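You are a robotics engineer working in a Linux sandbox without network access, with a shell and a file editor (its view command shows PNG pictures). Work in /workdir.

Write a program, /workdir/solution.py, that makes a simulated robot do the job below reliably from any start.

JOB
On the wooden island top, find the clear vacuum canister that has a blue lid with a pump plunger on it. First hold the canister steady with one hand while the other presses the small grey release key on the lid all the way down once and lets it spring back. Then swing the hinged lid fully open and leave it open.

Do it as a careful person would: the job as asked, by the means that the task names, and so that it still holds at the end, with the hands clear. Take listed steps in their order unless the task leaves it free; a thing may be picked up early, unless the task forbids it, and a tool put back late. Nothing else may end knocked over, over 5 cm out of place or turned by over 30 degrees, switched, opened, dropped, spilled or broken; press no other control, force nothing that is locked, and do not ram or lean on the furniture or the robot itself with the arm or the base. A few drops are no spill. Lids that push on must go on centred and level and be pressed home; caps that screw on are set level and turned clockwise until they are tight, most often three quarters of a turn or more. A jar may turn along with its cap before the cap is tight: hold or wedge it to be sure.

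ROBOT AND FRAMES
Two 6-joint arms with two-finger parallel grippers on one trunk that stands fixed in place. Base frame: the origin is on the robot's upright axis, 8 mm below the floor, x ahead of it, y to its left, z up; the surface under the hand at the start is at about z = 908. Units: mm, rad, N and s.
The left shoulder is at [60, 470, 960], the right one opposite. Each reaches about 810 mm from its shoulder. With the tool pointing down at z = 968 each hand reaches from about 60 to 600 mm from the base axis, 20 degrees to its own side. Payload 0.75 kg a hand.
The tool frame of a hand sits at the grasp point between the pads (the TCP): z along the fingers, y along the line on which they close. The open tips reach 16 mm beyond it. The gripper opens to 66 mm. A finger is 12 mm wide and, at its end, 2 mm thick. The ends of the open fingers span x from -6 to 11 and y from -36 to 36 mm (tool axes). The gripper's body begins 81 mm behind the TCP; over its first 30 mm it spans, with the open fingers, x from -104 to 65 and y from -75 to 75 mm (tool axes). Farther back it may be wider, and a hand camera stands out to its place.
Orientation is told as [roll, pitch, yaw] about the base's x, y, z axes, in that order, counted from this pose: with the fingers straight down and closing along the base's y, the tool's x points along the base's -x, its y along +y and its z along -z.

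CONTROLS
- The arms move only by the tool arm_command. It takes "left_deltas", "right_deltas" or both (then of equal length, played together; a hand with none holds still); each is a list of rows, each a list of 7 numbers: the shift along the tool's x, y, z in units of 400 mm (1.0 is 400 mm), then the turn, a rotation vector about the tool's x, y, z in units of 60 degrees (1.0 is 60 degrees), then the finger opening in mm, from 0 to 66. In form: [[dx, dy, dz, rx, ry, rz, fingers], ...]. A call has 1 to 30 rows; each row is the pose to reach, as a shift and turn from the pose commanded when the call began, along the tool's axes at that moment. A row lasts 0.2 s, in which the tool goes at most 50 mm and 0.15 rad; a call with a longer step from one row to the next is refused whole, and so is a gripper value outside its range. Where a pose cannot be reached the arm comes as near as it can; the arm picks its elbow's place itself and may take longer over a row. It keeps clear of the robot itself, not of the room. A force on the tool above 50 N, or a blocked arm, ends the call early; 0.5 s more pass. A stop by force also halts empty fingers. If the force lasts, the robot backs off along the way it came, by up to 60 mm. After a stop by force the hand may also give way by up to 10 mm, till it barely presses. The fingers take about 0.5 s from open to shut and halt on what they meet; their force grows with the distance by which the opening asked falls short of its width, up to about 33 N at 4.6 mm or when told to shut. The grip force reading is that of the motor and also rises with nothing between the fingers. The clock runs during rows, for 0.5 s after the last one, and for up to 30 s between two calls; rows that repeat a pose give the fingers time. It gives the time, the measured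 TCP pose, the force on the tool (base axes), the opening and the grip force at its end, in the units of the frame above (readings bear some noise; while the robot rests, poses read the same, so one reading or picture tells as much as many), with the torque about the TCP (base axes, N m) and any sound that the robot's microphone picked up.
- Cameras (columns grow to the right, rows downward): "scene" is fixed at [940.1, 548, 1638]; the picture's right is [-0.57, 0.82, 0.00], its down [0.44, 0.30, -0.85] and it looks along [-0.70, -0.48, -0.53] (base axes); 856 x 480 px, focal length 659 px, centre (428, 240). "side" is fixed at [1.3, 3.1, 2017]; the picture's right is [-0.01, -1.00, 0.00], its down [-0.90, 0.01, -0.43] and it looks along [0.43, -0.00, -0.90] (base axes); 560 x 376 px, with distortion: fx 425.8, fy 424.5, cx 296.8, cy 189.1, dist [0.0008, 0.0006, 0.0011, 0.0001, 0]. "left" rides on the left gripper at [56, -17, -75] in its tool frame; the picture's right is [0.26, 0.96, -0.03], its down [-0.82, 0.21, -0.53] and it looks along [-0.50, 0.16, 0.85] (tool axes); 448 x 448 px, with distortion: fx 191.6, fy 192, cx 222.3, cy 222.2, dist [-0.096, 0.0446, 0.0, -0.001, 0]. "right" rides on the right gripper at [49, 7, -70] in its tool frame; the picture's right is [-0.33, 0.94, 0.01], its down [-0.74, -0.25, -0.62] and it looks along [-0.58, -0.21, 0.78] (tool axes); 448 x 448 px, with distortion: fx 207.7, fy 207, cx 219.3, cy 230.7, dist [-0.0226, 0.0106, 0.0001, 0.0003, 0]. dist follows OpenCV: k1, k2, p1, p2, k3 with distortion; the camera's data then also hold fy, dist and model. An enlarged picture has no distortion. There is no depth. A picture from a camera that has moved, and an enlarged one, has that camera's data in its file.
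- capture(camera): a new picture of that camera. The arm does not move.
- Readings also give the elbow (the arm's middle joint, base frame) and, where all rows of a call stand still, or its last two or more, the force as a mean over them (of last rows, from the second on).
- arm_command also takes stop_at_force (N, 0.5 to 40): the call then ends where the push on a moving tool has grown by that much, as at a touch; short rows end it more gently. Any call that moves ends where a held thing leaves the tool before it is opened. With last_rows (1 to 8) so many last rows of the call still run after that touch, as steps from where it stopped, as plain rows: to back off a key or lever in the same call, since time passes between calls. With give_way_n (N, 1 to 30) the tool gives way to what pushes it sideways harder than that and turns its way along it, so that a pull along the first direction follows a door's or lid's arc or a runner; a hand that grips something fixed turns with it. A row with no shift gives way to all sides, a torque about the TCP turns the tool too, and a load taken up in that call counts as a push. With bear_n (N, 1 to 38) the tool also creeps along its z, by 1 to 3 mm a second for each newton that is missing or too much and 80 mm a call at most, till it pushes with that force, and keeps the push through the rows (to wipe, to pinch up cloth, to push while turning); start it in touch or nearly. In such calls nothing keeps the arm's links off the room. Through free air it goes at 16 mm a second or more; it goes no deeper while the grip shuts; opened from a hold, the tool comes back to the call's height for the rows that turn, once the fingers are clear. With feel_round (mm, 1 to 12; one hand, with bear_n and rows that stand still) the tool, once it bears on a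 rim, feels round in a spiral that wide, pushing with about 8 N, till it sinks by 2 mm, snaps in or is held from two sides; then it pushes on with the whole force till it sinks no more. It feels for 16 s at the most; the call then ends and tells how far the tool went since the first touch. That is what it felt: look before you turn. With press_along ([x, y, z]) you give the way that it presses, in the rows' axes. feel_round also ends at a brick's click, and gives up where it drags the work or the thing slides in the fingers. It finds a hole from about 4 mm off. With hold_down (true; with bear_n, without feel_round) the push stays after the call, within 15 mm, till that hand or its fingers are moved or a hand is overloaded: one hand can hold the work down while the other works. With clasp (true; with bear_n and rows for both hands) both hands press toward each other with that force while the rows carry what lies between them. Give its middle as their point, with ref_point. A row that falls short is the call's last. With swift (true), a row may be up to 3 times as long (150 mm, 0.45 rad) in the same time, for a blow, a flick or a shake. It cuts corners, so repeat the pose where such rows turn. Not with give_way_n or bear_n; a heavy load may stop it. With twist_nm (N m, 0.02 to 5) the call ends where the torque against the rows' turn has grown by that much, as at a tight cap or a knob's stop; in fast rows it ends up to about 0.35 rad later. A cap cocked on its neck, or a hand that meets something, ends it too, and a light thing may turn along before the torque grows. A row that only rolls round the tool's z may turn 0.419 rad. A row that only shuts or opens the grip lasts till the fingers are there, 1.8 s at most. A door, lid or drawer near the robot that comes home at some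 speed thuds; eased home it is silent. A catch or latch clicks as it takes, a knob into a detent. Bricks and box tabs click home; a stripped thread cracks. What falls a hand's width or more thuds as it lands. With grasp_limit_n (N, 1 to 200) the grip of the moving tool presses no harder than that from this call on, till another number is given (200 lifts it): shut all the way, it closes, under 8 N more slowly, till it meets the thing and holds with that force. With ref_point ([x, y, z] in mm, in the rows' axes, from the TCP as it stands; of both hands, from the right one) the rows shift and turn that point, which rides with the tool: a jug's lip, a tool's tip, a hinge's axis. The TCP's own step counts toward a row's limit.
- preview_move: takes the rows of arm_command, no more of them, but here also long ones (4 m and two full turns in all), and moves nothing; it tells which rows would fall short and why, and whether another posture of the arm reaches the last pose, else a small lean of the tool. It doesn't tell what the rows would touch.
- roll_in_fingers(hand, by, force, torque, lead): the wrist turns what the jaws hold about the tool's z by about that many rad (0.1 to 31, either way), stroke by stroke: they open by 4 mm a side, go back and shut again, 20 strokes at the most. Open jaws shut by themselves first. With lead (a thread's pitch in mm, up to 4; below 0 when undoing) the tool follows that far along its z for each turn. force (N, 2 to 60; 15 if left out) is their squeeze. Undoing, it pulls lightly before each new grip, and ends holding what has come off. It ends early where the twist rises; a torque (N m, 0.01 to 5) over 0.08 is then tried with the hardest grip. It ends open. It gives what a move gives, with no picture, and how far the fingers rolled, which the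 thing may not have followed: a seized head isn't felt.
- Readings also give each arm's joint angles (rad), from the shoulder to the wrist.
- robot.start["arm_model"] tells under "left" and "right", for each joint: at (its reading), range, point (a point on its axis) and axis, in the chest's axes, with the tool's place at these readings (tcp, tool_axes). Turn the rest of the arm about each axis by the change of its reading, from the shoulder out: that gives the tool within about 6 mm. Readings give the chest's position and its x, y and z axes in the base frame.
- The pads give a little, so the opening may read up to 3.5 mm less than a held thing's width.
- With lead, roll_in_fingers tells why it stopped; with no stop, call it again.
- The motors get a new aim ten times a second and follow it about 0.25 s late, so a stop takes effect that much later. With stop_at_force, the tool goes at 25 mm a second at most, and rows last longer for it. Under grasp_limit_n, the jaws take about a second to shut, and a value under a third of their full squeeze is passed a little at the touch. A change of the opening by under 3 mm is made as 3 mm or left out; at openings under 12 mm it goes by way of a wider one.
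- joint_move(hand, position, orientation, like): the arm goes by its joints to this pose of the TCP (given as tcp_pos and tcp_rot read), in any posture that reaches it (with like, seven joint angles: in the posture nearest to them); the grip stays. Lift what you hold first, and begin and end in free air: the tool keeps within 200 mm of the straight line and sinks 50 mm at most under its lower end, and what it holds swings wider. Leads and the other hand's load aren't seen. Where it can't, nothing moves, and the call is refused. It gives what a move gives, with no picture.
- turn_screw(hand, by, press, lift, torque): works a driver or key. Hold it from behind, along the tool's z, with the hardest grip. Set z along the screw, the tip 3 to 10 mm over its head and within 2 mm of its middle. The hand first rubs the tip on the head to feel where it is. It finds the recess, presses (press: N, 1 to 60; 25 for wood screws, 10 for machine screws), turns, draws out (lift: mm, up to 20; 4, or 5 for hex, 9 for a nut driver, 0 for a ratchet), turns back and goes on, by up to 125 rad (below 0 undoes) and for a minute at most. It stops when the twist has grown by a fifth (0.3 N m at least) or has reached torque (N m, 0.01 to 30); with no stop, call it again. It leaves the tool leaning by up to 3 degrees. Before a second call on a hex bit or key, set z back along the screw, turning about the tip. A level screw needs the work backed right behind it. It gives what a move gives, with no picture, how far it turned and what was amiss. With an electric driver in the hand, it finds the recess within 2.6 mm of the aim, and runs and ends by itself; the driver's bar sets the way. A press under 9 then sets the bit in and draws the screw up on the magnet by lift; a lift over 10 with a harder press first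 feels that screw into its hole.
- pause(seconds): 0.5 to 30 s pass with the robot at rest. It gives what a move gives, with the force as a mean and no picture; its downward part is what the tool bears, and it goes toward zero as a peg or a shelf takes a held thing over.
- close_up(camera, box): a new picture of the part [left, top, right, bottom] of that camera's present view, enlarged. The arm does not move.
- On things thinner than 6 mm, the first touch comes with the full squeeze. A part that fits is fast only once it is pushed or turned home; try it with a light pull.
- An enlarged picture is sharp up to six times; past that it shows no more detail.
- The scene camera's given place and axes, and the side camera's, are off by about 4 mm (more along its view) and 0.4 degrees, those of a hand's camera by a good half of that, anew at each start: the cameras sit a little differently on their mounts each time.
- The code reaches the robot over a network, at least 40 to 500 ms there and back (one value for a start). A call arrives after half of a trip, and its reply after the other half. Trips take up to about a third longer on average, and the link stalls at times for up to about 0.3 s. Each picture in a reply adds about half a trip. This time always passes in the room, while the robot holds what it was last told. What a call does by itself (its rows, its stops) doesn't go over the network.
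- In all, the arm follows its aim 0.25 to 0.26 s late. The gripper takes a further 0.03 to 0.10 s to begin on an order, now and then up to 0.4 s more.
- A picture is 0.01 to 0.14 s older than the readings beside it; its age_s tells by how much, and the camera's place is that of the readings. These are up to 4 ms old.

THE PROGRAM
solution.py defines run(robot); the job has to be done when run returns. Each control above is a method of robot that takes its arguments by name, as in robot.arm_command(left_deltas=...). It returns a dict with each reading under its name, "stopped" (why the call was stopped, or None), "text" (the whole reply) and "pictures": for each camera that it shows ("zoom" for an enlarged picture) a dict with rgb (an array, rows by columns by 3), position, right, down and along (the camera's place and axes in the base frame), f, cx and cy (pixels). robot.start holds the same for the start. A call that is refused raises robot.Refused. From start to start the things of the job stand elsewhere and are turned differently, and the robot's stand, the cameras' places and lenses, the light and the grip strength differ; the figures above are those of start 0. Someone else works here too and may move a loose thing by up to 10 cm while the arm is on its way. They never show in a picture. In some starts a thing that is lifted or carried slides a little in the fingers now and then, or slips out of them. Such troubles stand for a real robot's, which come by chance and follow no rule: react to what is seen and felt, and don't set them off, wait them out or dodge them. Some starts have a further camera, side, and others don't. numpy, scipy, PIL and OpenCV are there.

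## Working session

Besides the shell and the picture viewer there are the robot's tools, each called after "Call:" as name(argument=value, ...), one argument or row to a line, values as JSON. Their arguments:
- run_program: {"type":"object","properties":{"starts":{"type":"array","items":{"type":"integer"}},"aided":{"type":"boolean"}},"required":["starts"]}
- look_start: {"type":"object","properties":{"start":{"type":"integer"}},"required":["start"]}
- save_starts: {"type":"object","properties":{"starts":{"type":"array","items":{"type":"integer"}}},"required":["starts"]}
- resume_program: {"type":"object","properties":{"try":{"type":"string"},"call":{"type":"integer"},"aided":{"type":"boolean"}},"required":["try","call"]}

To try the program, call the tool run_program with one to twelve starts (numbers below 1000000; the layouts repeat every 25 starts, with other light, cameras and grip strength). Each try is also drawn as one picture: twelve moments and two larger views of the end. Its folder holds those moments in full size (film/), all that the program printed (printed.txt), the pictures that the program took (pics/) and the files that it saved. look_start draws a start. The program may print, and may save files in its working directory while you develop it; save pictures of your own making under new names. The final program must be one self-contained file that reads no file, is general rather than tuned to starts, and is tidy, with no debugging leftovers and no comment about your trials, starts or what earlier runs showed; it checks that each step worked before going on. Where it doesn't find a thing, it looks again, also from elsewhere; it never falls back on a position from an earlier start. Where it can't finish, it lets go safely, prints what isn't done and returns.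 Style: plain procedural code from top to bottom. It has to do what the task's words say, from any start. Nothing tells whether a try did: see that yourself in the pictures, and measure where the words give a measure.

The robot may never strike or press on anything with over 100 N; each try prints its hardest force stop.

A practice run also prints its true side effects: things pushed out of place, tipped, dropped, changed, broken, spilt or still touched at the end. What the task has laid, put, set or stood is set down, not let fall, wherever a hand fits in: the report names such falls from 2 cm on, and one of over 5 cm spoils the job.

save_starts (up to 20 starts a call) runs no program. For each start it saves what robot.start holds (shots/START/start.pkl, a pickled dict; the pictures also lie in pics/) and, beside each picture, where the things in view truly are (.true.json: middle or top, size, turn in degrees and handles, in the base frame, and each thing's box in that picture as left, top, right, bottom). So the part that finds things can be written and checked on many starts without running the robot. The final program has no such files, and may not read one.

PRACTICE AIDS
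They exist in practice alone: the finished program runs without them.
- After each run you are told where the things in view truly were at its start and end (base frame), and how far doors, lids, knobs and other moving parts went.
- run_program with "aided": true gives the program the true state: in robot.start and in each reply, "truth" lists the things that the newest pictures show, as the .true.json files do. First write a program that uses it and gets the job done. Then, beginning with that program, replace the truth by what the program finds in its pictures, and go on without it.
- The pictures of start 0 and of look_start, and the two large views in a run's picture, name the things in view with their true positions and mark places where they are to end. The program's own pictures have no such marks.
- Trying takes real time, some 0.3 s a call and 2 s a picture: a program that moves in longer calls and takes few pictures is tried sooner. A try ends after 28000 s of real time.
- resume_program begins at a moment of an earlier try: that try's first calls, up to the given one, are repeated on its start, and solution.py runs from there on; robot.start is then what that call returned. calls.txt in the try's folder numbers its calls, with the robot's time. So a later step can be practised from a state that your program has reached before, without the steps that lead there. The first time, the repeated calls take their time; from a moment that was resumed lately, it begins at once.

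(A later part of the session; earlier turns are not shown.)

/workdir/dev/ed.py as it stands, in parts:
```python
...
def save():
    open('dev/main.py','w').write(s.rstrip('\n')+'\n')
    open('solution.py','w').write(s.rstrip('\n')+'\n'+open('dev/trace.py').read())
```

Call:
run_program(
  starts=[192,174,175,176,177,178,179,180,181,182,183,184],
)

```text
start 192: the program ran to its end; ended at 277 s after 203 calls; force stops 0; side effects: none; picture: runs/054_start192/film.png
truly, at the start (base frame, mm): vacuum canister middle [448.0, 14.0, 943.0], turned -5.0 degrees; vacuum release key middle [494.0, -31.0, 998.0], slid to -0.0 (shut 0.0, open 3.0); vacuum canister lid middle [447.0, 8.0, 991.0], turned to -0.0 degrees (shut 0.0, open 100.0); green shaker lid middle [605.0, -368.0, 1094.0], turned -83.0 degrees; green shaker bottle middle [605.0, -368.0, 985.0], turned -83.0 degrees; kitchen scale tare button middle [590.0, -626.0, 922.0], slid to -0.0 (shut 0.0, open 2.0)
truly, at the end (base frame, mm): vacuum canister middle [450.0, 13.0, 943.0], turned -3.0 degrees; vacuum release key middle [505.0, 105.0, 1093.0], slid to -0.0 (shut 0.0, open 3.0); vacuum canister lid middle [455.0, 95.0, 1060.0], turned to 100.0 degrees (shut 0.0, open 100.0); green shaker lid middle [605.0, -368.0, 1094.0], turned -83.0 degrees; vacuum pump plunger middle [460.0, 191.0, 1037.0], slid to -0.0 (shut 0.0, open 40.0); green shaker bottle middle [605.0, -368.0, 985.0], turned -83.0 degrees; kitchen scale tare button middle [590.0, -626.0, 922.0], slid to -0.0 (shut 0.0, open 2.0)
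truly, parts that move: vacuum release key slides from 0 (shut) to 3 (open) mm: -0 at the start, -0 to 3 on the way, -0 at the end; vacuum canister lid turns from 0 (shut) to 100 (open) degrees: -0 at the start, -0 to 100 on the way, 100 at the end; kitchen scale tare button slides from 0 (shut) to 2 (open) mm: -0 at the start, -0 to -0 on the way, -0 at the end; vacuum pump plunger slides from 0 (shut) to 40 (open) mm: -0 at the start, -0 to -0 on the way, -0 at the end; island left drawer slides from 0 (shut) to 300 (open) mm: 0 at the start, 0 to 0 on the way, 0 at the end
The lid is still in its catch, so its lip gets a tap.
The lid is still in its catch, so its lip gets a tap.
Done: the key was pressed and the lid stands open by 100 degrees.

start 174: the program ran to its end; ended at 219 s after 195 calls; force stops 0; side effects: none; picture: runs/054_start174/film.png
truly, at the start (base frame, mm): vacuum canister middle [485.0, -60.0, 932.0], turned 179.0 degrees; vacuum release key middle [435.0, -19.0, 987.0], slid to -0.0 (shut 0.0, open 3.0); vacuum canister lid middle [485.0, -54.0, 980.0], turned to -0.0 degrees (shut 0.0, open 100.0); green shaker lid middle [718.0, -415.0, 1083.0], turned -86.0 degrees
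truly, at the end (base frame, mm): vacuum canister middle [489.0, -69.0, 932.0], turned 179.0 degrees; vacuum release key middle [438.0, -163.0, 1082.0], slid to -0.0 (shut 0.0, open 3.0); vacuum canister lid middle [489.0, -151.0, 1049.0], turned to 100.0 degrees (shut 0.0, open 100.0); vacuum pump plunger middle [487.0, -247.0, 1026.0], slid to -0.0 (shut 0.0, open 40.0); green shaker lid middle [718.0, -415.0, 1083.0], turned -86.0 degrees
truly, parts that move: vacuum release key slides from 0 (shut) to 3 (open) mm: -0 at the start, -0 to 3 on the way, -0 at the end; vacuum canister lid turns from 0 (shut) to 100 (open) degrees: -0 at the start, -0 to 100 on the way, 100 at the end; vacuum pump plunger slides from 0 (shut) to 40 (open) mm: -0 at the start, -0 to -0 on the way, -0 at the end; island left drawer slides from 0 (shut) to 300 (open) mm: 0 at the start, 0 to 0 on the way, 0 at the end
The lid is still in its catch, so its lip gets a tap.
Done: the key was pressed and the lid stands open by 100 degrees.

start 175: the program ran to its end; ended at 209 s after 172 calls; force stops 0; side effects: none; picture: runs/054_start175/film.png
truly, at the start (base frame, mm): vacuum canister middle [474.0, 55.0, 948.0], turned -157.0 degrees; vacuum release key middle [412.0, 73.0, 1003.0], slid to -0.0 (shut 0.0, open 3.0); vacuum canister lid middle [471.0, 61.0, 996.0], turned to -0.0 degrees (shut 0.0, open 100.0); kitchen scale tare button middle [543.0, -463.0, 927.0], slid to -0.0 (shut 0.0, open 2.0); green shaker lid middle [596.0, -209.0, 1099.0], turned -92.0 degrees; kitchen scale middle [631.0, -410.0, 917.0], turned -92.0 degrees; orange half middle [568.0, -694.0, 926.0], turned -92.0 degrees; island right drawer middle [455.0, -420.0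, 765.0], slid to 0.0 (shut 0.0, open 300.0); green shaker bottle middle [596.0, -209.0, 990.0], turned -92.0 degrees; juice glass middle [676.0, -577.0, 951.0], turned -92.0 degrees
truly, at the end (base frame, mm): vacuum canister middle [477.0, 56.0, 948.0], turned -157.0 degrees; vacuum release key middle [467.0, -51.0, 1098.0], slid to -0.0 (shut 0.0, open 3.0); vacuum canister lid middle [508.0, -20.0, 1066.0], turned to 100.0 degrees (shut 0.0, open 100.0); kitchen scale tare button middle [543.0, -463.0, 927.0], slid to -0.0 (shut 0.0, open 2.0); green shaker lid middle [596.0, -209.0, 1099.0], turned -92.0 degrees; kitchen scale middle [631.0, -410.0, 917.0], turned -92.0 degrees; orange half middle [568.0, -694.0, 926.0], turned -92.0 degrees; island right drawer middle [455.0, -420.0, 765.0], slid to 0.0 (shut 0.0, open 300.0); green shaker bottle middle [596.0, -209.0, 990.0], turned -92.0 degrees
truly, parts that move: vacuum release key slides from 0 (shut) to 3 (open) mm: -0 at the start, -0 to 3 on the way, -0 at the end; vacuum canister lid turns from 0 (shut) to 100 (open) degrees: -0 at the start, -0 to 100 on the way, 100 at the end; kitchen scale tare button slides from 0 (shut) to 2 (open) mm: -0 at the start, -0 to -0 on the way, -0 at the end; island right drawer slides from 0 (shut) to 300 (open) mm: 0 at the start, 0 to 0 on the way, 0 at the end; vacuum pump plunger slides from 0 (shut) to 40 (open) mm: -0 at the start, -0 to -0 on the way, -0 at the end; island left drawer slides from 0 (shut) to 300 (open) mm: 0 at the start, 0 to 0 on the way, 0 at the end
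The lid is still in its catch, so its lip gets a tap.
Done: the key was pressed and the lid stands open by 100 degrees.

start 176: the program ran to its end; ended at 112 s after 100 calls; force stops 0; side effects: none; picture: runs/054_start176/film.png
truly, at the start (base frame, mm): vacuum canister middle [442.0, -52.0, 943.0], turned -169.0 degrees; vacuum release key middle [385.0, -23.0, 998.0], slid to -0.0 (shut 0.0, open 3.0); vacuum canister lid middle [441.0, -46.0, 991.0], turned to -0.0 degrees (shut 0.0, open 100.0); kitchen scale tare button middle [519.0, -520.0, 922.0], slid to -0.0 (shut 0.0, open 2.0); green shaker lid middle [588.0, -286.0, 1095.0], turned -120.0 degrees; green shaker bottle middle [588.0, -286.0, 986.0], turned -120.0 degrees; kitchen scale middle [611.0, -475.0, 912.0], turned -96.0 degrees; island right drawer middle [434.0, -471.0, 760.0], slid to 0.0 (shut 0.0, open 300.0); orange half middle [526.0, -752.0, 921.0], turned -96.0 degrees; juice glass middle [643.0, -644.0, 946.0], turned -96.0 degrees; vacuum pump plunger middle [442.0, -52.0, 1090.0], slid to -0.0 (shut 0.0, open 40.0)
truly, at the end (base frame, mm): vacuum canister middle [443.0, -53.0, 943.0], turned -168.0 degrees; vacuum release key middle [413.0, -156.0, 1093.0], slid to -0.0 (shut 0.0, open 3.0); vacuum canister lid middle [460.0, -133.0, 1061.0], turned to 100.0 degrees (shut 0.0, open 100.0); kitchen scale tare button middle [519.0, -520.0, 922.0], slid to -0.0 (shut 0.0, open 2.0); vacuum pump plunger middle [479.0, -228.0, 1037.0], slid to -0.0 (shut 0.0, open 40.0); green shaker lid middle [588.0, -286.0, 1095.0], turned -120.0 degrees; green shaker bottle middle [588.0, -286.0, 986.0], turned -120.0 degrees; kitchen scale middle [611.0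, -475.0, 912.0], turned -96.0 degrees; island right drawer middle [434.0, -471.0, 760.0], slid to 0.0 (shut 0.0, open 300.0); orange half middle [526.0, -752.0, 921.0], turned -96.0 degrees; juice glass middle [643.0, -644.0, 946.0], turned -96.0 degrees
truly, parts that move: vacuum release key slides from 0 (shut) to 3 (open) mm: -0 at the start, -0 to 3 on the way, -0 at the end; vacuum canister lid turns from 0 (shut) to 100 (open) degrees: -0 at the start, -0 to 100 on the way, 100 at the end; kitchen scale tare button slides from 0 (shut) to 2 (open) mm: -0 at the start, -0 to -0 on the way, -0 at the end; island right drawer slides from 0 (shut) to 300 (open) mm: 0 at the start, 0 to 0 on the way, 0 at the end; vacuum pump plunger slides from 0 (shut) to 40 (open) mm: -0 at the start, -0 to -0 on the way, -0 at the end; island left drawer slides from 0 (shut) to 300 (open) mm: 0 at the start, 0 to 0 on the way, 0 at the end
Done: the key was pressed and the lid stands open by 100 degrees.

start 177: the program ran to its end; ended at 249 s after 226 calls; force stops 0; side effects: none; picture: runs/054_start177/film.png
truly, at the start (base frame, mm): vacuum canister middle [516.0, 55.0, 938.0], turned -121.0 degrees; vacuum release key middle [456.0, 33.0, 993.0], slid to -0.0 (shut 0.0, open 3.0); vacuum canister lid middle [511.0, 58.0, 986.0], turned to -0.0 degrees (shut 0.0, open 100.0); green shaker lid middle [621.0, -321.0, 1090.0], turned -85.0 degrees; green shaker bottle middle [621.0, -321.0, 981.0], turned -85.0 degrees; kitchen scale tare button middle [598.0, -579.0, 917.0], slid to -0.0 (shut 0.0, open 2.0)
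truly, at the end (base frame, mm): vacuum canister middle [513.0, 54.0, 938.0], turned -121.0 degrees; vacuum release key middle [568.0, -37.0, 1088.0], slid to -0.0 (shut 0.0, open 3.0); vacuum canister lid middle [583.0, 13.0, 1056.0], turned to 100.0 degrees (shut 0.0, open 100.0); green shaker lid middle [621.0, -321.0, 1090.0], turned -85.0 degrees; kitchen scale tare button middle [598.0, -579.0, 917.0], slid to -0.0 (shut 0.0, open 2.0); green shaker bottle middle [621.0, -321.0, 981.0], turned -85.0 degrees
truly, parts that move: vacuum release key slides from 0 (shut) to 3 (open) mm: -0 at the start, -0 to 3 on the way, -0 at the end; vacuum canister lid turns from 0 (shut) to 100 (open) degrees: -0 at the start, -0 to 100 on the way, 100 at the end; kitchen scale tare button slides from 0 (shut) to 2 (open) mm: -0 at the start, -0 to -0 on the way, -0 at the end; vacuum pump plunger slides from 0 (shut) to 40 (open) mm: -0 at the start, -0 to -0 on the way, -0 at the end; island left drawer slides from 0 (shut) to 300 (open) mm: 0 at the start, 0 to 0 on the way, 0 at the end
The lid is still in its catch, so its lip gets a tap.
The lid is still in its catch, so its lip gets a tap.
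Done: the key was pressed and the lid stands open by 100 degrees.

start 178: the program ran to its end; ended at 127 s after 99 calls; force stops 0; side effects: none; picture: runs/054_start178/film.png
truly, at the start (base frame, mm): vacuum canister middle [481.0, 16.0, 944.0], turned -117.0 degrees; vacuum release key middle [422.0, -10.0, 999.0], slid to -0.0 (shut 0.0, open 3.0); vacuum canister lid middle [475.0, 19.0, 992.0], turned to -0.0 degrees (shut 0.0, open 100.0); green shaker lid middle [603.0, -493.0, 1095.0], turned -90.0 degrees; green shaker bottle middle [603.0, -493.0, 986.0], turned -90.0 degrees; powder scoop middle [603.0, -355.0, 912.0], turned -85.0 degrees
truly, at the end (base frame, mm): vacuum canister middle [482.0, 15.0, 944.0], turned -117.0 degrees; vacuum release key middle [543.0, -73.0, 1094.0], slid to -0.0 (shut 0.0, open 3.0); vacuum canister lid middle [555.0, -22.0, 1062.0], turned to 100.0 degrees (shut 0.0, open 100.0); green shaker lid middle [603.0, -493.0, 1095.0], turned -90.0 degrees; green shaker bottle middle [603.0, -493.0, 986.0], turned -90.0 degrees; powder scoop middle [603.0, -355.0, 912.0], turned -85.0 degrees
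truly, parts that move: vacuum release key slides from 0 (shut) to 3 (open) mm: -0 at the start, -0 to 3 on the way, -0 at the end; vacuum canister lid turns from 0 (shut) to 100 (open) degrees: -0 at the start, -0 to 100 on the way, 100 at the end; vacuum pump plunger slides from 0 (shut) to 40 (open) mm: -0 at the start, -0 to -0 on the way, -0 at the end; island left drawer slides from 0 (shut) to 300 (open) mm: 0 at the start, 0 to 0 on the way, 0 at the end
Done: the key was pressed and the lid stands open by 100 degrees.

start 179: the program ran to its end; ended at 192 s after 175 calls; force stops 0; side effects: none; picture: runs/054_start179/film.png
truly, at the start (base frame, mm): vacuum canister middle [500.0, 36.0, 940.0], turned -174.0 degrees; vacuum release key middle [446.0, 71.0, 995.0], slid to -0.0 (shut 0.0, open 3.0); vacuum canister lid middle [499.0, 42.0, 988.0], turned to -0.0 degrees (shut 0.0, open 100.0); green shaker lid middle [660.0, -326.0, 1091.0], turned -84.0 degrees; green shaker bottle middle [660.0, -326.0, 982.0], turned -84.0 degrees; kitchen scale tare button middle [639.0, -584.0, 919.0], slid to -0.0 (shut 0.0, open 2.0)
truly, at the end (base frame, mm): vacuum canister middle [506.0, 28.0, 940.0], turned -173.0 degrees; vacuum release key middle [468.0, -72.0, 1090.0], slid to -0.0 (shut 0.0, open 3.0); vacuum canister lid middle [516.0, -53.0, 1057.0], turned to 100.0 degrees (shut 0.0, open 100.0); green shaker lid middle [660.0, -326.0, 1091.0], turned -84.0 degrees; vacuum pump plunger middle [528.0, -149.0, 1034.0], slid to -0.0 (shut 0.0, open 40.0); green shaker bottle middle [660.0, -326.0, 982.0], turned -84.0 degrees; kitchen scale tare button middle [639.0, -584.0, 919.0], slid to -0.0 (shut 0.0, open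 2.0)
truly, parts that move: vacuum release key slides from 0 (shut) to 3 (open) mm: -0 at the start, -0 to 3 on the way, -0 at the end; vacuum canister lid turns from 0 (shut) to 100 (open) degrees: -0 at the start, -0 to 100 on the way, 100 at the end; kitchen scale tare button slides from 0 (shut) to 2 (open) mm: -0 at the start, -0 to -0 on the way, -0 at the end; vacuum pump plunger slides from 0 (shut) to 40 (open) mm: -0 at the start, -0 to -0 on the way, -0 at the end; island left drawer slides from 0 (shut) to 300 (open) mm: 0 at the start, 0 to 0 on the way, 0 at the end
The lid is still in its catch, so its lip gets a tap.
Done: the key was pressed and the lid stands open by 100 degrees.

start 180: the program ran to its end; ended at 120 s after 99 calls; force stops 0; side effects: none; picture: runs/054_start180/film.png
truly, at the start (base frame, mm): vacuum canister middle [501.0, 32.0, 933.0], turned -32.0 degrees; vacuum release key middle [523.0, -28.0, 988.0], slid to -0.0 (shut 0.0, open 3.0); vacuum canister lid middle [498.0, 27.0, 981.0], turned to -0.0 degrees (shut 0.0, open 100.0); green shaker lid middle [673.0, -454.0, 1085.0], turned -91.0 degrees; green shaker bottle middle [673.0, -454.0, 976.0], turned -91.0 degrees
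truly, at the end (base frame, mm): vacuum canister middle [504.0, 35.0, 933.0], turned -33.0 degrees; vacuum release key middle [597.0, 87.0, 1083.0], slid to -0.0 (shut 0.0, open 3.0); vacuum canister lid middle [548.0, 104.0, 1051.0], turned to 100.0 degrees (shut 0.0, open 100.0); green shaker lid middle [673.0, -454.0, 1085.0], turned -91.0 degrees; green shaker bottle middle [673.0, -454.0, 976.0], turned -91.0 degrees; vacuum pump plunger middle [600.0, 185.0, 1028.0], slid to -0.0 (shut 0.0, open 40.0)
truly, parts that move: vacuum release key slides from 0 (shut) to 3 (open) mm: -0 at the start, -0 to 3 on the way, -0 at the end; vacuum canister lid turns from 0 (shut) to 100 (open) degrees: -0 at the start, -0 to 100 on the way, 100 at the end; vacuum pump plunger slides from 0 (shut) to 40 (open) mm: -0 at the start, -0 to -0 on the way, -0 at the end; island left drawer slides from 0 (shut) to 300 (open) mm: 0 at the start, 0 to 0 on the way, 0 at the end
Done: the key was pressed and the lid stands open by 100 degrees.

start 181: the program ran to its end; ended at 241 s after 172 calls; force stops 0; side effects: none; picture: runs/054_start181/film.png
truly, at the start (base frame, mm): vacuum canister middle [466.0, 83.0, 931.0], turned -159.0 degrees; vacuum release key middle [405.0, 103.0, 986.0], slid to -0.0 (shut 0.0, open 3.0); vacuum canister lid middle [464.0, 89.0, 979.0], turned to -0.0 degrees (shut 0.0, open 100.0); green shaker lid middle [658.0, -333.0, 1083.0], turned -85.0 degrees; green shaker bottle middle [658.0, -333.0, 974.0], turned -85.0 degrees; vacuum pump plunger middle [466.0, 83.0, 1078.0], slid to -0.0 (shut 0.0, open 40.0); kitchen scale tare button middle [633.0, -591.0, 910.0], slid to -0.0 (shut 0.0, open 2.0)
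truly, at the end (base frame, mm): vacuum canister middle [469.0, 83.0, 931.0], turned -160.0 degrees; vacuum release key middle [455.0, -23.0, 1081.0], slid to -0.0 (shut 0.0, open 3.0); vacuum canister lid middle [497.0, 6.0, 1049.0], turned to 100.0 degrees (shut 0.0, open 100.0); green shaker lid middle [658.0, -333.0, 1083.0], turned -85.0 degrees; green shaker bottle middle [658.0, -333.0, 974.0], turned -85.0 degrees; kitchen scale tare button middle [633.0, -591.0, 910.0], slid to -0.0 (shut 0.0, open 2.0)
truly, parts that move: vacuum release key slides from 0 (shut) to 3 (open) mm: -0 at the start, -0 to 3 on the way, -0 at the end; vacuum canister lid turns from 0 (shut) to 100 (open) degrees: -0 at the start, -0 to 100 on the way, 100 at the end; vacuum pump plunger slides from 0 (shut) to 40 (open) mm: -0 at the start, -0 to -0 on the way, -0 at the end; kitchen scale tare button slides from 0 (shut) to 2 (open) mm: -0 at the start, -0 to -0 on the way, -0 at the end; island left drawer slides from 0 (shut) to 300 (open) mm: 0 at the start, 0 to 0 on the way, 0 at the end
The lid is still in its catch, so its lip gets a tap.
Done: the key was pressed and the lid stands open by 100 degrees.

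start 182: the program ran to its end; ended at 304 s after 255 calls; force stops 0; side effects: none; picture: runs/054_start182/film.png
truly, at the start (base frame, mm): vacuum canister middle [470.0, -106.0, 935.0], turned 154.0 degrees; vacuum release key middle [443.0, -48.0, 990.0], slid to -0.0 (shut 0.0, open 3.0); vacuum canister lid middle [472.0, -101.0, 983.0], turned to -0.0 degrees (shut 0.0, open 100.0); green shaker lid middle [580.0, -508.0, 1086.0], turned -96.0 degrees; green shaker bottle middle [580.0, -508.0, 977.0], turned -96.0 degrees; powder scoop middle [594.0, -370.0, 902.0], turned -91.0 degrees; vacuum pump plunger middle [470.0, -106.0, 1082.0], slid to -0.0 (shut 0.0, open 40.0); kitchen scale tare button middle [507.0, -756.0, 914.0], slid to -0.0 (shut 0.0, open 2.0); protein tub lid middle [708.0, -537.0, 1010.0], turned -96.0 degrees
truly, at the end (base frame, mm): vacuum canister middle [473.0, -106.0, 935.0], turned 152.0 degrees; vacuum release key middle [385.0, -167.0, 1085.0], slid to -0.0 (shut 0.0, open 3.0); vacuum canister lid middle [435.0, -179.0, 1052.0], turned to 100.0 degrees (shut 0.0, open 100.0); vacuum pump plunger middle [390.0, -264.0, 1029.0], slid to -0.0 (shut 0.0, open 40.0); green shaker lid middle [580.0, -508.0, 1086.0], turned -96.0 degrees; green shaker bottle middle [580.0, -508.0, 977.0], turned -96.0 degrees; powder scoop middle [594.0, -370.0, 902.0], turned -91.0 degrees; kitchen scale tare button middle [507.0, -756.0, 914.0], slid to -0.0 (shut 0.0, open 2.0); protein tub lid middle [708.0, -537.0, 1010.0], turned -96.0 degrees
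truly, parts that move: vacuum release key slides from 0 (shut) to 3 (open) mm: -0 at the start, -0 to 3 on the way, -0 at the end; vacuum canister lid turns from 0 (shut) to 100 (open) degrees: -0 at the start, -0 to 100 on the way, 100 at the end; vacuum pump plunger slides from 0 (shut) to 40 (open) mm: -0 at the start, -0 to -0 on the way, -0 at the end; kitchen scale tare button slides from 0 (shut) to 2 (open) mm: -0 at the start, -0 to -0 on the way, -0 at the end; island left drawer slides from 0 (shut) to 300 (open) mm: 0 at the start, 0 to 0 on the way, 0 at the end
The lid is still in its catch, so its lip gets a tap.
The lid is still in its catch, so its lip gets a tap.
The lid is still in its catch, so its lip gets a tap.
Done: the key was pressed and the lid stands open by 100 degrees.

start 183: the program ran to its end; ended at 262 s after 179 calls; force stops 0; side effects: none; picture: runs/054_start183/film.png
truly, at the start (base frame, mm): vacuum canister middle [474.0, -54.0, 933.0], turned 171.0 degrees; vacuum release key middle [431.0, -6.0, 988.0], slid to -0.0 (shut 0.0, open 3.0); vacuum canister lid middle [475.0, -48.0, 981.0], turned to -0.0 degrees (shut 0.0, open 100.0); green shaker lid middle [694.0, -409.0, 1084.0], turned -87.0 degrees; green shaker bottle middle [694.0, -409.0, 975.0], turned -87.0 degrees
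truly, at the end (base frame, mm): vacuum canister middle [477.0, -53.0, 933.0], turned 169.0 degrees; vacuum release key middle [411.0, -137.0, 1083.0], slid to -0.0 (shut 0.0, open 3.0); vacuum canister lid middle [462.0, -133.0, 1050.0], turned to 100.0 degrees (shut 0.0, open 100.0); vacuum pump plunger middle [444.0, -228.0, 1027.0], slid to -0.0 (shut 0.0, open 40.0); green shaker lid middle [694.0, -409.0, 1084.0], turned -87.0 degrees; green shaker bottle middle [694.0, -409.0, 975.0], turned -87.0 degrees
truly, parts that move: vacuum release key slides from 0 (shut) to 3 (open) mm: -0 at the start, -0 to 3 on the way, -0 at the end; vacuum canister lid turns from 0 (shut) to 100 (open) degrees: -0 at the start, -0 to 100 on the way, 100 at the end; vacuum pump plunger slides from 0 (shut) to 40 (open) mm: -0 at the start, -0 to -0 on the way, -0 at the end; island left drawer slides from 0 (shut) to 300 (open) mm: 0 at the start, 0 to 0 on the way, 0 at the end
The lid is still in its catch, so its lip gets a tap.
Done: the key was pressed and the lid stands open by 100 degrees.

start 184: the program ran to its end; ended at 128 s after 101 calls; force stops 0; side effects: none; picture: runs/054_start184/film.png
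truly, at the start (base frame, mm): vacuum canister middle [436.0, -33.0, 939.0], turned -29.0 degrees; vacuum release key middle [460.0, -92.0, 994.0], slid to -0.0 (shut 0.0, open 3.0); vacuum canister lid middle [433.0, -38.0, 987.0], turned to -0.0 degrees (shut 0.0, open 100.0); green shaker lid middle [692.0, -602.0, 1090.0], turned -88.0 degrees; green shaker bottle middle [692.0, -602.0, 981.0], turned -88.0 degrees
truly, at the end (base frame, mm): vacuum canister middle [437.0, -30.0, 939.0], turned -30.0 degrees; vacuum release key middle [527.0, 26.0, 1089.0], slid to -0.0 (shut 0.0, open 3.0); vacuum canister lid middle [478.0, 41.0, 1056.0], turned to 100.0 degrees (shut 0.0, open 100.0); green shaker lid middle [692.0, -602.0, 1090.0], turned -88.0 degrees; vacuum pump plunger middle [527.0, 124.0, 1033.0], slid to -0.0 (shut 0.0, open 40.0); green shaker bottle middle [692.0, -602.0, 981.0], turned -88.0 degrees
truly, parts that move: vacuum release key slides from 0 (shut) to 3 (open) mm: -0 at the start, -0 to 3 on the way, -0 at the end; vacuum canister lid turns from 0 (shut) to 100 (open) degrees: -0 at the start, -0 to 100 on the way, 100 at the end; vacuum pump plunger slides from 0 (shut) to 40 (open) mm: -0 at the start, -0 to -0 on the way, -0 at the end; island left drawer slides from 0 (shut) to 300 (open) mm: 0 at the start, 0 to 0 on the way, 0 at the end
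Done: the key was pressed and the lid stands open by 99 degrees.
```

Call:
run_program(
  starts=[185,186,187,188,189,190,191,193,194,195,196,197],
)

```text
start 185: the program ran to its end; ended at 152 s after 100 calls; force stops 0; side effects: none; picture: runs/055_start185/film.png
truly, at the start (base frame, mm): vacuum canister middle [515.0, 23.0, 938.0], turned -161.0 degrees; vacuum release key middle [454.0, 44.0, 993.0], slid to -0.0 (shut 0.0, open 3.0); vacuum canister lid middle [513.0, 29.0, 986.0], turned to -0.0 degrees (shut 0.0, open 100.0); green shaker lid middle [564.0, -323.0, 1090.0], turned -96.0 degrees; kitchen scale tare button middle [491.0, -572.0, 917.0], slid to -0.0 (shut 0.0, open 2.0); green shaker bottle middle [564.0, -323.0, 981.0], turned -96.0 degrees; kitchen scale middle [583.0, -526.0, 907.0], turned -96.0 degrees; island right drawer middle [406.0, -522.0, 756.0], slid to 0.0 (shut 0.0, open 300.0); protein tub lid middle [692.0, -352.0, 1014.0], turned -96.0 degrees; juice glass middle [615.0, -695.0, 941.0], turned -96.0 degrees
truly, at the end (base frame, mm): vacuum canister middle [515.0, 23.0, 938.0], turned -161.0 degrees; vacuum release key middle [498.0, -82.0, 1088.0], slid to -0.0 (shut 0.0, open 3.0); vacuum canister lid middle [541.0, -54.0, 1056.0], turned to 99.9 degrees (shut 0.0, open 100.0); green shaker lid middle [564.0, -323.0, 1090.0], turned -96.0 degrees; kitchen scale tare button middle [491.0, -572.0, 917.0], slid to -0.0 (shut 0.0, open 2.0); green shaker bottle middle [564.0, -323.0, 981.0], turned -96.0 degrees; kitchen scale middle [583.0, -526.0, 907.0], turned -96.0 degrees; island right drawer middle [406.0, -522.0, 756.0], slid to 0.0 (shut 0.0, open 300.0); protein tub lid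 middle [692.0, -352.0, 1014.0], turned -96.0 degrees; vacuum pump plunger middle [572.0, -146.0, 1033.0], slid to -0.0 (shut 0.0, open 40.0)
truly, parts that move: vacuum release key slides from 0 (shut) to 3 (open) mm: -0 at the start, -0 to 3 on the way, -0 at the end; vacuum canister lid turns from 0 (shut) to 100 (open) degrees: -0 at the start, -0 to 99.9 on the way, 99.9 at the end; kitchen scale tare button slides from 0 (shut) to 2 (open) mm: -0 at the start, -0 to -0 on the way, -0 at the end; island right drawer slides from 0 (shut) to 300 (open) mm: 0 at the start, 0 to 0 on the way, 0 at the end; vacuum pump plunger slides from 0 (shut) to 40 (open) mm: -0 at the start, -0 to -0 on the way, -0 at the end; island left drawer slides from 0 (shut) to 300 (open) mm: 0 at the start, 0 to 0 on the way, 0 at the end
Done: the key was pressed and the lid stands open by 100 degrees.

start 186: the program ran to its end; ended at 217 s after 189 calls; force stops 0; side effects: none; picture: runs/055_start186/film.png
truly, at the start (base frame, mm): vacuum canister middle [478.0, 18.0, 945.0], turned -55.0 degrees; vacuum release key middle [473.0, -46.0, 1000.0], slid to -0.0 (shut 0.0, open 3.0); vacuum canister lid middle [473.0, 14.0, 993.0], turned to -0.0 degrees (shut 0.0, open 100.0); kitchen scale tare button middle [608.0, -535.0, 924.0], slid to -0.0 (shut 0.0, open 2.0); green shaker lid middle [684.0, -288.0, 1096.0], turned -97.0 degrees
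truly, at the end (base frame, mm): vacuum canister middle [476.0, 19.0, 945.0], turned -56.0 degrees; vacuum release key middle [582.0, 31.0, 1095.0], slid to -0.0 (shut 0.0, open 3.0); vacuum canister lid middle [543.0, 65.0, 1062.0], turned to 100.0 degrees (shut 0.0, open 100.0); kitchen scale tare button middle [608.0, -535.0, 924.0], slid to -0.0 (shut 0.0, open 2.0); green shaker lid middle [684.0, -288.0, 1096.0], turned -97.0 degrees
truly, parts that move: vacuum release key slides from 0 (shut) to 3 (open) mm: -0 at the start, -0 to 3 on the way, -0 at the end; vacuum canister lid turns from 0 (shut) to 100 (open) degrees: -0 at the start, -0 to 100 on the way, 100 at the end; kitchen scale tare button slides from 0 (shut) to 2 (open) mm: -0 at the start, -0 to -0 on the way, -0 at the end; vacuum pump plunger slides from 0 (shut) to 40 (open) mm: -0 at the start, -0 to -0 on the way, -0 at the end; island left drawer slides from 0 (shut) to 300 (open) mm: 0 at the start, 0 to 0 on the way, 0 at the end
The lid is still in its catch, so its lip gets a tap.
Done: the key was pressed and the lid stands open by 101 degrees.

start 187: the program ran to its end; ended at 295 s after 220 calls; force stops 0; side effects: none; picture: runs/055_start187/film.png
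truly, at the start (base frame, mm): vacuum canister middle [475.0, -59.0, 940.0], turned 25.0 degrees; vacuum release key middle [537.0, -74.0, 995.0], slid to -0.0 (shut 0.0, open 3.0); vacuum canister lid middle [477.0, -64.0, 989.0], turned to -0.0 degrees (shut 0.0, open 100.0); green shaker lid middle [576.0, -529.0, 1092.0], turned -97.0 degrees; green shaker bottle middle [576.0, -529.0, 983.0], turned -97.0 degrees; powder scoop middle [590.0, -391.0, 908.0], turned -91.0 degrees; protein tub lid middle [703.0, -559.0, 1016.0], turned -97.0 degrees
truly, at the end (base frame, mm): vacuum canister middle [479.0, -62.0, 940.0], turned 27.0 degrees; vacuum release key middle [481.0, 45.0, 1090.0], slid to -0.0 (shut 0.0, open 3.0); vacuum canister lid middle [442.0, 11.0, 1058.0], turned to 100.0 degrees (shut 0.0, open 100.0); green shaker lid middle [576.0, -529.0, 1092.0], turned -97.0 degrees; green shaker bottle middle [576.0, -529.0, 983.0], turned -97.0 degrees; powder scoop middle [590.0, -391.0, 908.0], turned -91.0 degrees; vacuum pump plunger middle [398.0, 97.0, 1035.0], slid to -0.0 (shut 0.0, open 40.0); protein tub lid middle [703.0, -559.0, 1016.0], turned -97.0 degrees
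truly, parts that move: vacuum release key slides from 0 (shut) to 3 (open) mm: -0 at the start, -0 to 3 on the way, -0 at the end; vacuum canister lid turns from 0 (shut) to 100 (open) degrees: -0 at the start, -0 to 100 on the way, 100 at the end; vacuum pump plunger slides from 0 (shut) to 40 (open) mm: -0 at the start, -0 to -0 on the way, -0 at the end; island left drawer slides from 0 (shut) to 300 (open) mm: 0 at the start, 0 to 0 on the way, 0 at the end
The lid is still in its catch, so its lip gets a tap.
The lid is still in its catch, so its lip gets a tap.
Done: the key was pressed and the lid stands open by 100 degrees.

start 188: the program ran to its end; ended at 244 s after 179 calls; force stops 0; side effects: none; picture: runs/055_start188/film.png
truly, at the start (base frame, mm): vacuum canister middle [449.0, -8.0, 934.0], turned 11.0 degrees; vacuum release key middle [506.0, -38.0, 989.0], slid to -0.0 (shut 0.0, open 3.0); vacuum canister lid middle [451.0, -14.0, 982.0], turned to -0.0 degrees (shut 0.0, open 100.0); kitchen scale tare button middle [619.0, -448.0, 913.0], slid to -0.0 (shut 0.0, open 2.0)
truly, at the end (base frame, mm): vacuum canister middle [450.0, -12.0, 934.0], turned 12.0 degrees; vacuum release key middle [480.0, 90.0, 1084.0], slid to -0.0 (shut 0.0, open 3.0); vacuum canister lid middle [433.0, 68.0, 1052.0], turned to 99.9 degrees (shut 0.0, open 100.0); vacuum pump plunger middle [414.0, 162.0, 1028.0], slid to -0.0 (shut 0.0, open 40.0); kitchen scale tare button middle [619.0, -448.0, 913.0], slid to -0.0 (shut 0.0, open 2.0)
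truly, parts that move: vacuum release key slides from 0 (shut) to 3 (open) mm: -0 at the start, -0 to 3 on the way, -0 at the end; vacuum canister lid turns from 0 (shut) to 100 (open) degrees: -0 at the start, -0 to 100 on the way, 99.9 at the end; kitchen scale tare button slides from 0 (shut) to 2 (open) mm: -0 at the start, -0 to -0 on the way, -0 at the end; vacuum pump plunger slides from 0 (shut) to 40 (open) mm: -0 at the start, -0 to -0 on the way, -0 at the end; island left drawer slides from 0 (shut) to 300 (open) mm: 0 at the start, 0 to 0 on the way, 0 at the end; island right drawer slides from 0 (shut) to 300 (open) mm: 0 at the start, 0 to 0 on the way, 0 at the end
The lid is still in its catch, so its lip gets a tap.
Done: the key was pressed and the lid stands open by 100 degrees.

start 189: the program ran to its end; ended at 173 s after 109 calls; force stops 0; side effects: none; picture: runs/055_start189/film.png
truly, at the start (base frame, mm): vacuum canister middle [396.0, 74.0, 949.0], turned 46.0 degrees; vacuum release key middle [459.0, 82.0, 1004.0], slid to -0.0 (shut 0.0, open 3.0); vacuum canister lid middle [400.0, 69.0, 997.0], turned to -0.0 degrees (shut 0.0, open 100.0); green shaker lid middle [592.0, -493.0, 1101.0], turned -94.0 degrees; green shaker bottle middle [592.0, -493.0, 992.0], turned -94.0 degrees; powder scoop middle [600.0, -355.0, 917.0], turned -88.0 degrees; vacuum pump plunger middle [396.0, 74.0, 1097.0], slid to -0.0 (shut 0.0, open 40.0); protein tub lid middle [721.0, -517.0, 1025.0], turned -94.0 degrees
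truly, at the end (base frame, mm): vacuum canister middle [396.0, 74.0, 949.0], turned 46.0 degrees; vacuum release key middle [363.0, 175.0, 1099.0], slid to -0.0 (shut 0.0, open 3.0); vacuum canister lid middle [337.0, 130.0, 1067.0], turned to 100.0 degrees (shut 0.0, open 100.0); green shaker lid middle [592.0, -493.0, 1101.0], turned -94.0 degrees; vacuum pump plunger middle [268.0, 197.0, 1044.0], slid to -0.0 (shut 0.0, open 40.0); green shaker bottle middle [592.0, -493.0, 992.0], turned -94.0 degrees; powder scoop middle [600.0, -355.0, 917.0], turned -88.0 degrees; protein tub lid middle [721.0, -517.0, 1025.0], turned -94.0 degrees
truly, parts that move: vacuum release key slides from 0 (shut) to 3 (open) mm: -0 at the start, -0 to 3 on the way, -0 at the end; vacuum canister lid turns from 0 (shut) to 100 (open) degrees: -0 at the start, -0 to 100 on the way, 100 at the end; vacuum pump plunger slides from 0 (shut) to 40 (open) mm: -0 at the start, -0 to -0 on the way, -0 at the end; island left drawer slides from 0 (shut) to 300 (open) mm: 0 at the start, 0 to 0 on the way, 0 at the end
Done: the key was pressed and the lid stands open by 100 degrees.

start 190: the program ran to its end; ended at 241 s after 209 calls; force stops 0; side effects: none; picture: runs/055_start190/film.png
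truly, at the start (base frame, mm): vacuum canister middle [476.0, -13.0, 943.0], turned -25.0 degrees; vacuum release key middle [504.0, -70.0, 998.0], slid to -0.0 (shut 0.0, open 3.0); vacuum canister lid middle [473.0, -18.0, 991.0], turned to -0.0 degrees (shut 0.0, open 100.0); green shaker lid middle [681.0, -407.0, 1094.0], turned -86.0 degrees; green shaker bottle middle [681.0, -407.0, 985.0], turned -86.0 degrees
truly, at the end (base frame, mm): vacuum canister middle [478.0, -11.0, 943.0], turned -27.0 degrees; vacuum release key middle [565.0, 51.0, 1092.0], slid to -0.0 (shut 0.0, open 3.0); vacuum canister lid middle [515.0, 63.0, 1060.0], turned to 100.0 degrees (shut 0.0, open 100.0); green shaker lid middle [681.0, -407.0, 1094.0], turned -86.0 degrees; green shaker bottle middle [681.0, -407.0, 985.0], turned -86.0 degrees; vacuum pump plunger middle [558.0, 149.0, 1037.0], slid to -0.0 (shut 0.0, open 40.0)
truly, parts that move: vacuum release key slides from 0 (shut) to 3 (open) mm: -0 at the start, -0 to 3 on the way, -0 at the end; vacuum canister lid turns from 0 (shut) to 100 (open) degrees: -0 at the start, -0 to 100 on the way, 100 at the end; vacuum pump plunger slides from 0 (shut) to 40 (open) mm: -0 at the start, -0 to -0 on the way, -0 at the end; island left drawer slides from 0 (shut) to 300 (open) mm: 0 at the start, 0 to 0 on the way, 0 at the end
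The lid is still in its catch, so its lip gets a tap.
The lid is still in its catch, so its lip gets a tap.
Done: the key was pressed and the lid stands open by 100 degrees.

start 191: the program ran to its end; ended at 193 s after 175 calls; force stops 0; side effects: none; picture: runs/055_start191/film.png
truly, at the start (base frame, mm): vacuum canister middle [453.0, 112.0, 934.0], turned 158.0 degrees; vacuum release key middle [421.0, 167.0, 989.0], slid to -0.0 (shut 0.0, open 3.0); vacuum canister lid middle [455.0, 117.0, 982.0], turned to -0.0 degrees (shut 0.0, open 100.0); green shaker lid middle [632.0, -400.0, 1086.0], turned -91.0 degrees; green shaker bottle middle [632.0, -400.0, 977.0], turned -91.0 degrees; vacuum pump plunger middle [453.0, 112.0, 1081.0], slid to -0.0 (shut 0.0, open 40.0); kitchen scale tare button middle [581.0, -654.0, 913.0], slid to -0.0 (shut 0.0, open 2.0)
truly, at the end (base frame, mm): vacuum canister middle [453.0, 105.0, 934.0], turned 159.0 degrees; vacuum release key middle [373.0, 35.0, 1084.0], slid to -0.0 (shut 0.0, open 3.0); vacuum canister lid middle [424.0, 29.0, 1052.0], turned to 100.0 degrees (shut 0.0, open 100.0); green shaker lid middle [632.0, -400.0, 1086.0], turned -91.0 degrees; green shaker bottle middle [632.0, -400.0, 977.0], turned -91.0 degrees; kitchen scale tare button middle [581.0, -654.0, 913.0], slid to -0.0 (shut 0.0, open 2.0); vacuum pump plunger middle [389.0, -61.0, 1028.0], slid to -0.0 (shut 0.0, open 40.0)
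truly, parts that move: vacuum release key slides from 0 (shut) to 3 (open) mm: -0 at the start, -0 to 3 on the way, -0 at the end; vacuum canister lid turns from 0 (shut) to 100 (open) degrees: -0 at the start, -0 to 100 on the way, 100 at the end; vacuum pump plunger slides from 0 (shut) to 40 (open) mm: -0 at the start, -0 to -0 on the way, -0 at the end; kitchen scale tare button slides from 0 (shut) to 2 (open) mm: -0 at the start, -0 to -0 on the way, -0 at the end; island left drawer slides from 0 (shut) to 300 (open) mm: 0 at the start, 0 to 0 on the way, 0 at the end
The lid is still in its catch, so its lip gets a tap.
Done: the key was pressed and the lid stands open by 100 degrees.

start 193: the program ran to its end; ended at 145 s after 115 calls; force stops 0; side effects: none; picture: runs/055_start193/film.png
truly, at the start (base frame, mm): vacuum canister middle [529.0, 207.0, 935.0], turned 13.0 degrees; vacuum release key middle [586.0, 179.0, 990.0], slid to -0.0 (shut 0.0, open 3.0); vacuum canister lid middle [530.0, 201.0, 983.0], turned to -0.0 degrees (shut 0.0, open 100.0); vacuum pump plunger middle [529.0, 207.0, 1082.0], slid to -0.0 (shut 0.0, open 40.0)
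truly, at the end (base frame, mm): vacuum canister middle [526.0, 208.0, 935.0], turned 11.0 degrees; vacuum release key middle [556.0, 310.0, 1085.0], slid to -0.0 (shut 0.0, open 3.0); vacuum canister lid middle [510.0, 288.0, 1053.0], turned to 100.0 degrees (shut 0.0, open 100.0); vacuum pump plunger middle [491.0, 383.0, 1029.0], slid to -0.0 (shut 0.0, open 40.0)
truly, parts that move: vacuum release key slides from 0 (shut) to 3 (open) mm: -0 at the start, -0 to 3 on the way, -0 at the end; vacuum canister lid turns from 0 (shut) to 100 (open) degrees: -0 at the start, -0 to 100 on the way, 100 at the end; vacuum pump plunger slides from 0 (shut) to 40 (open) mm: -0 at the start, -0 to -0 on the way, -0 at the end; island left drawer slides from 0 (shut) to 300 (open) mm: 0 at the start, 0 to 0 on the way, 0 at the end
Done: the key was pressed and the lid stands open by 100 degrees.

start 194: the program ran to its end; ended at 222 s after 186 calls; force stops 0; side effects: none; picture: runs/055_start194/film.png
truly, at the start (base frame, mm): vacuum canister middle [530.0, 14.0, 933.0], turned -138.0 degrees; vacuum release key middle [466.0, 10.0, 988.0], slid to -0.0 (shut 0.0, open 3.0); vacuum canister lid middle [526.0, 18.0, 981.0], turned to -0.0 degrees (shut 0.0, open 100.0); whey protein pouch middle [652.0, 387.0, 996.0], turned -142.0 degrees
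truly, at the end (base frame, mm): vacuum canister middle [535.0, 11.0, 933.0], turned -139.0 degrees; vacuum release key middle [559.0, -93.0, 1083.0], slid to -0.0 (shut 0.0, open 3.0); vacuum canister lid middle [588.0, -51.0, 1051.0], turned to 100.0 degrees (shut 0.0, open 100.0); whey protein pouch middle [652.0, 387.0, 996.0], turned -142.0 degrees
truly, parts that move: vacuum release key slides from 0 (shut) to 3 (open) mm: -0 at the start, -0 to 3 on the way, -0 at the end; vacuum canister lid turns from 0 (shut) to 100 (open) degrees: -0 at the start, -0 to 100 on the way, 100 at the end; vacuum pump plunger slides from 0 (shut) to 40 (open) mm: -0 at the start, -0 to -0 on the way, -0 at the end; island left drawer slides from 0 (shut) to 300 (open) mm: 0 at the start, 0 to 0 on the way, 0 at the end
The lid is still in its catch, so its lip gets a tap.
Done: the key was pressed and the lid stands open by 100 degrees.

start 195: the program ran to its end; ended at 223 s after 194 calls; force stops 0; side effects: none; picture: runs/055_start195/film.png
truly, at the start (base frame, mm): vacuum canister middle [460.0, -18.0, 939.0], turned -50.0 degrees; vacuum release key middle [461.0, -82.0, 994.0], slid to -0.0 (shut 0.0, open 3.0); vacuum canister lid middle [455.0, -22.0, 987.0], turned to -0.0 degrees (shut 0.0, open 100.0); green shaker lid middle [704.0, -455.0, 1091.0], turned -83.0 degrees; green shaker bottle middle [704.0, -455.0, 982.0], turned -83.0 degrees
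truly, at the end (base frame, mm): vacuum canister middle [459.0, -17.0, 939.0], turned -51.0 degrees; vacuum release key middle [564.0, 5.0, 1089.0], slid to -0.0 (shut 0.0, open 3.0); vacuum canister lid middle [522.0, 35.0, 1057.0], turned to 100.0 degrees (shut 0.0, open 100.0); green shaker lid middle [704.0, -455.0, 1091.0], turned -83.0 degrees; green shaker bottle middle [704.0, -455.0, 982.0], turned -83.0 degrees
truly, parts that move: vacuum release key slides from 0 (shut) to 3 (open) mm: -0 at the start, -0 to 3 on the way, -0 at the end; vacuum canister lid turns from 0 (shut) to 100 (open) degrees: -0 at the start, -0 to 100 on the way, 100 at the end; vacuum pump plunger slides from 0 (shut) to 40 (open) mm: -0 at the start, -0 to -0 on the way, -0 at the end; island left drawer slides from 0 (shut) to 300 (open) mm: 0 at the start, 0 to 0 on the way, 0 at the end
The lid is still in its catch, so its lip gets a tap.
Done: the key was pressed and the lid stands open by 100 degrees.

start 196: the program ran to its end; ended at 208 s after 174 calls; force stops 0; side effects: none; picture: runs/055_start196/film.png
truly, at the start (base frame, mm): vacuum canister middle [451.0, -51.0, 947.0], turned 21.0 degrees; vacuum release key middle [512.0, -70.0, 1002.0], slid to -0.0 (shut 0.0, open 3.0); vacuum canister lid middle [453.0, -57.0, 995.0], turned to -0.0 degrees (shut 0.0, open 100.0); green shaker lid middle [659.0, -653.0, 1099.0], turned -87.0 degrees; powder scoop middle [650.0, -514.0, 915.0], turned -82.0 degrees; green shaker bottle middle [659.0, -653.0, 990.0], turned -87.0 degrees
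truly, at the end (base frame, mm): vacuum canister middle [444.0, -48.0, 947.0], turned 17.0 degrees; vacuum release key middle [464.0, 57.0, 1097.0], slid to -0.0 (shut 0.0, open 3.0); vacuum canister lid middle [420.0, 30.0, 1065.0], turned to 100.0 degrees (shut 0.0, open 100.0); vacuum pump plunger middle [391.0, 123.0, 1042.0], slid to -0.0 (shut 0.0, open 40.0); green shaker lid middle [659.0, -653.0, 1099.0], turned -87.0 degrees; powder scoop middle [650.0, -514.0, 915.0], turned -82.0 degrees; green shaker bottle middle [659.0, -653.0, 990.0], turned -87.0 degrees
truly, parts that move: vacuum release key slides from 0 (shut) to 3 (open) mm: -0 at the start, -0 to 3 on the way, -0 at the end; vacuum canister lid turns from 0 (shut) to 100 (open) degrees: -0 at the start, -0 to 100 on the way, 100 at the end; vacuum pump plunger slides from 0 (shut) to 40 (open) mm: -0 at the start, -0 to -0 on the way, -0 at the end; island left drawer slides from 0 (shut) to 300 (open) mm: 0 at the start, 0 to 0 on the way, 0 at the end
The lid is still in its catch, so its lip gets a tap.
Done: the key was pressed and the lid stands open by 100 degrees.

start 197: the program ran to its end; ended at 252 s after 196 calls; force stops 0; side effects: none; picture: runs/055_start197/film.png
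truly, at the start (base frame, mm): vacuum canister middle [500.0, -73.0, 930.0], turned -139.0 degrees; vacuum release key middle [436.0, -75.0, 985.0], slid to -0.0 (shut 0.0, open 3.0); vacuum canister lid middle [496.0, -68.0, 978.0], turned to -0.0 degrees (shut 0.0, open 100.0); green shaker lid middle [671.0, -430.0, 1081.0], turned -89.0 degrees; green shaker bottle middle [671.0, -430.0, 972.0], turned -89.0 degrees
truly, at the end (base frame, mm): vacuum canister middle [505.0, -81.0, 930.0], turned -136.0 degrees; vacuum release key middle [535.0, -183.0, 1080.0], slid to -0.0 (shut 0.0, open 3.0); vacuum canister lid middle [562.0, -139.0, 1048.0], turned to 99.6 degrees (shut 0.0, open 100.0); green shaker lid middle [671.0, -430.0, 1081.0], turned -89.0 degrees; green shaker bottle middle [671.0, -430.0, 972.0], turned -89.0 degrees; vacuum pump plunger middle [629.0, -209.0, 1025.0], slid to -0.0 (shut 0.0, open 40.0)
truly, parts that move: vacuum release key slides from 0 (shut) to 3 (open) mm: -0 at the start, -0 to 3 on the way, -0 at the end; vacuum canister lid turns from 0 (shut) to 100 (open) degrees: -0 at the start, -0 to 99.6 on the way, 99.6 at the end; vacuum pump plunger slides from 0 (shut) to 40 (open) mm: -0 at the start, -0 to -0 on the way, -0 at the end; island left drawer slides from 0 (shut) to 300 (open) mm: 0 at the start, 0 to 0 on the way, 0 at the end
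The lid is still in its catch, so its lip gets a tap.
Done: the key was pressed and the lid stands open by 99 degrees.
```

```bash
cd /workdir && cmp solution.py dev/main.py && cmp solution.py runs/055_start197/solution.py && echo same file; echo "tries with taps: $(grep -l 'gets a tap' runs/05[45]_*/printed.txt | wc -l)"; echo "most taps: $(grep -c 'gets a tap' runs/05[45]_*/printed.txt | cut -d: -f2 | sort -n | tail -1)"; echo "troubles: $(cat runs/05[45]_*/printed.txt | grep -c 'did not work\|Not done')"; python - <<'E'
import glob
from PIL import Image
fs=sorted(glob.glob('/workdir/runs/05[45]_*/film.png'))
sheet=Image.new('RGB',(4*380,6*213))
for i,f in enumerate(fs):
    sheet.paste(Image.open(f).convert('RGB').crop((960,410,1280,590)).resize((380,213)),(i%4*380,i//4*213))
sheet.save('/workdir/dev/ends.png'); print(len(fs))
E
```

```text
same file
tries with taps: 17
most taps: 3
troubles: 0
24
```

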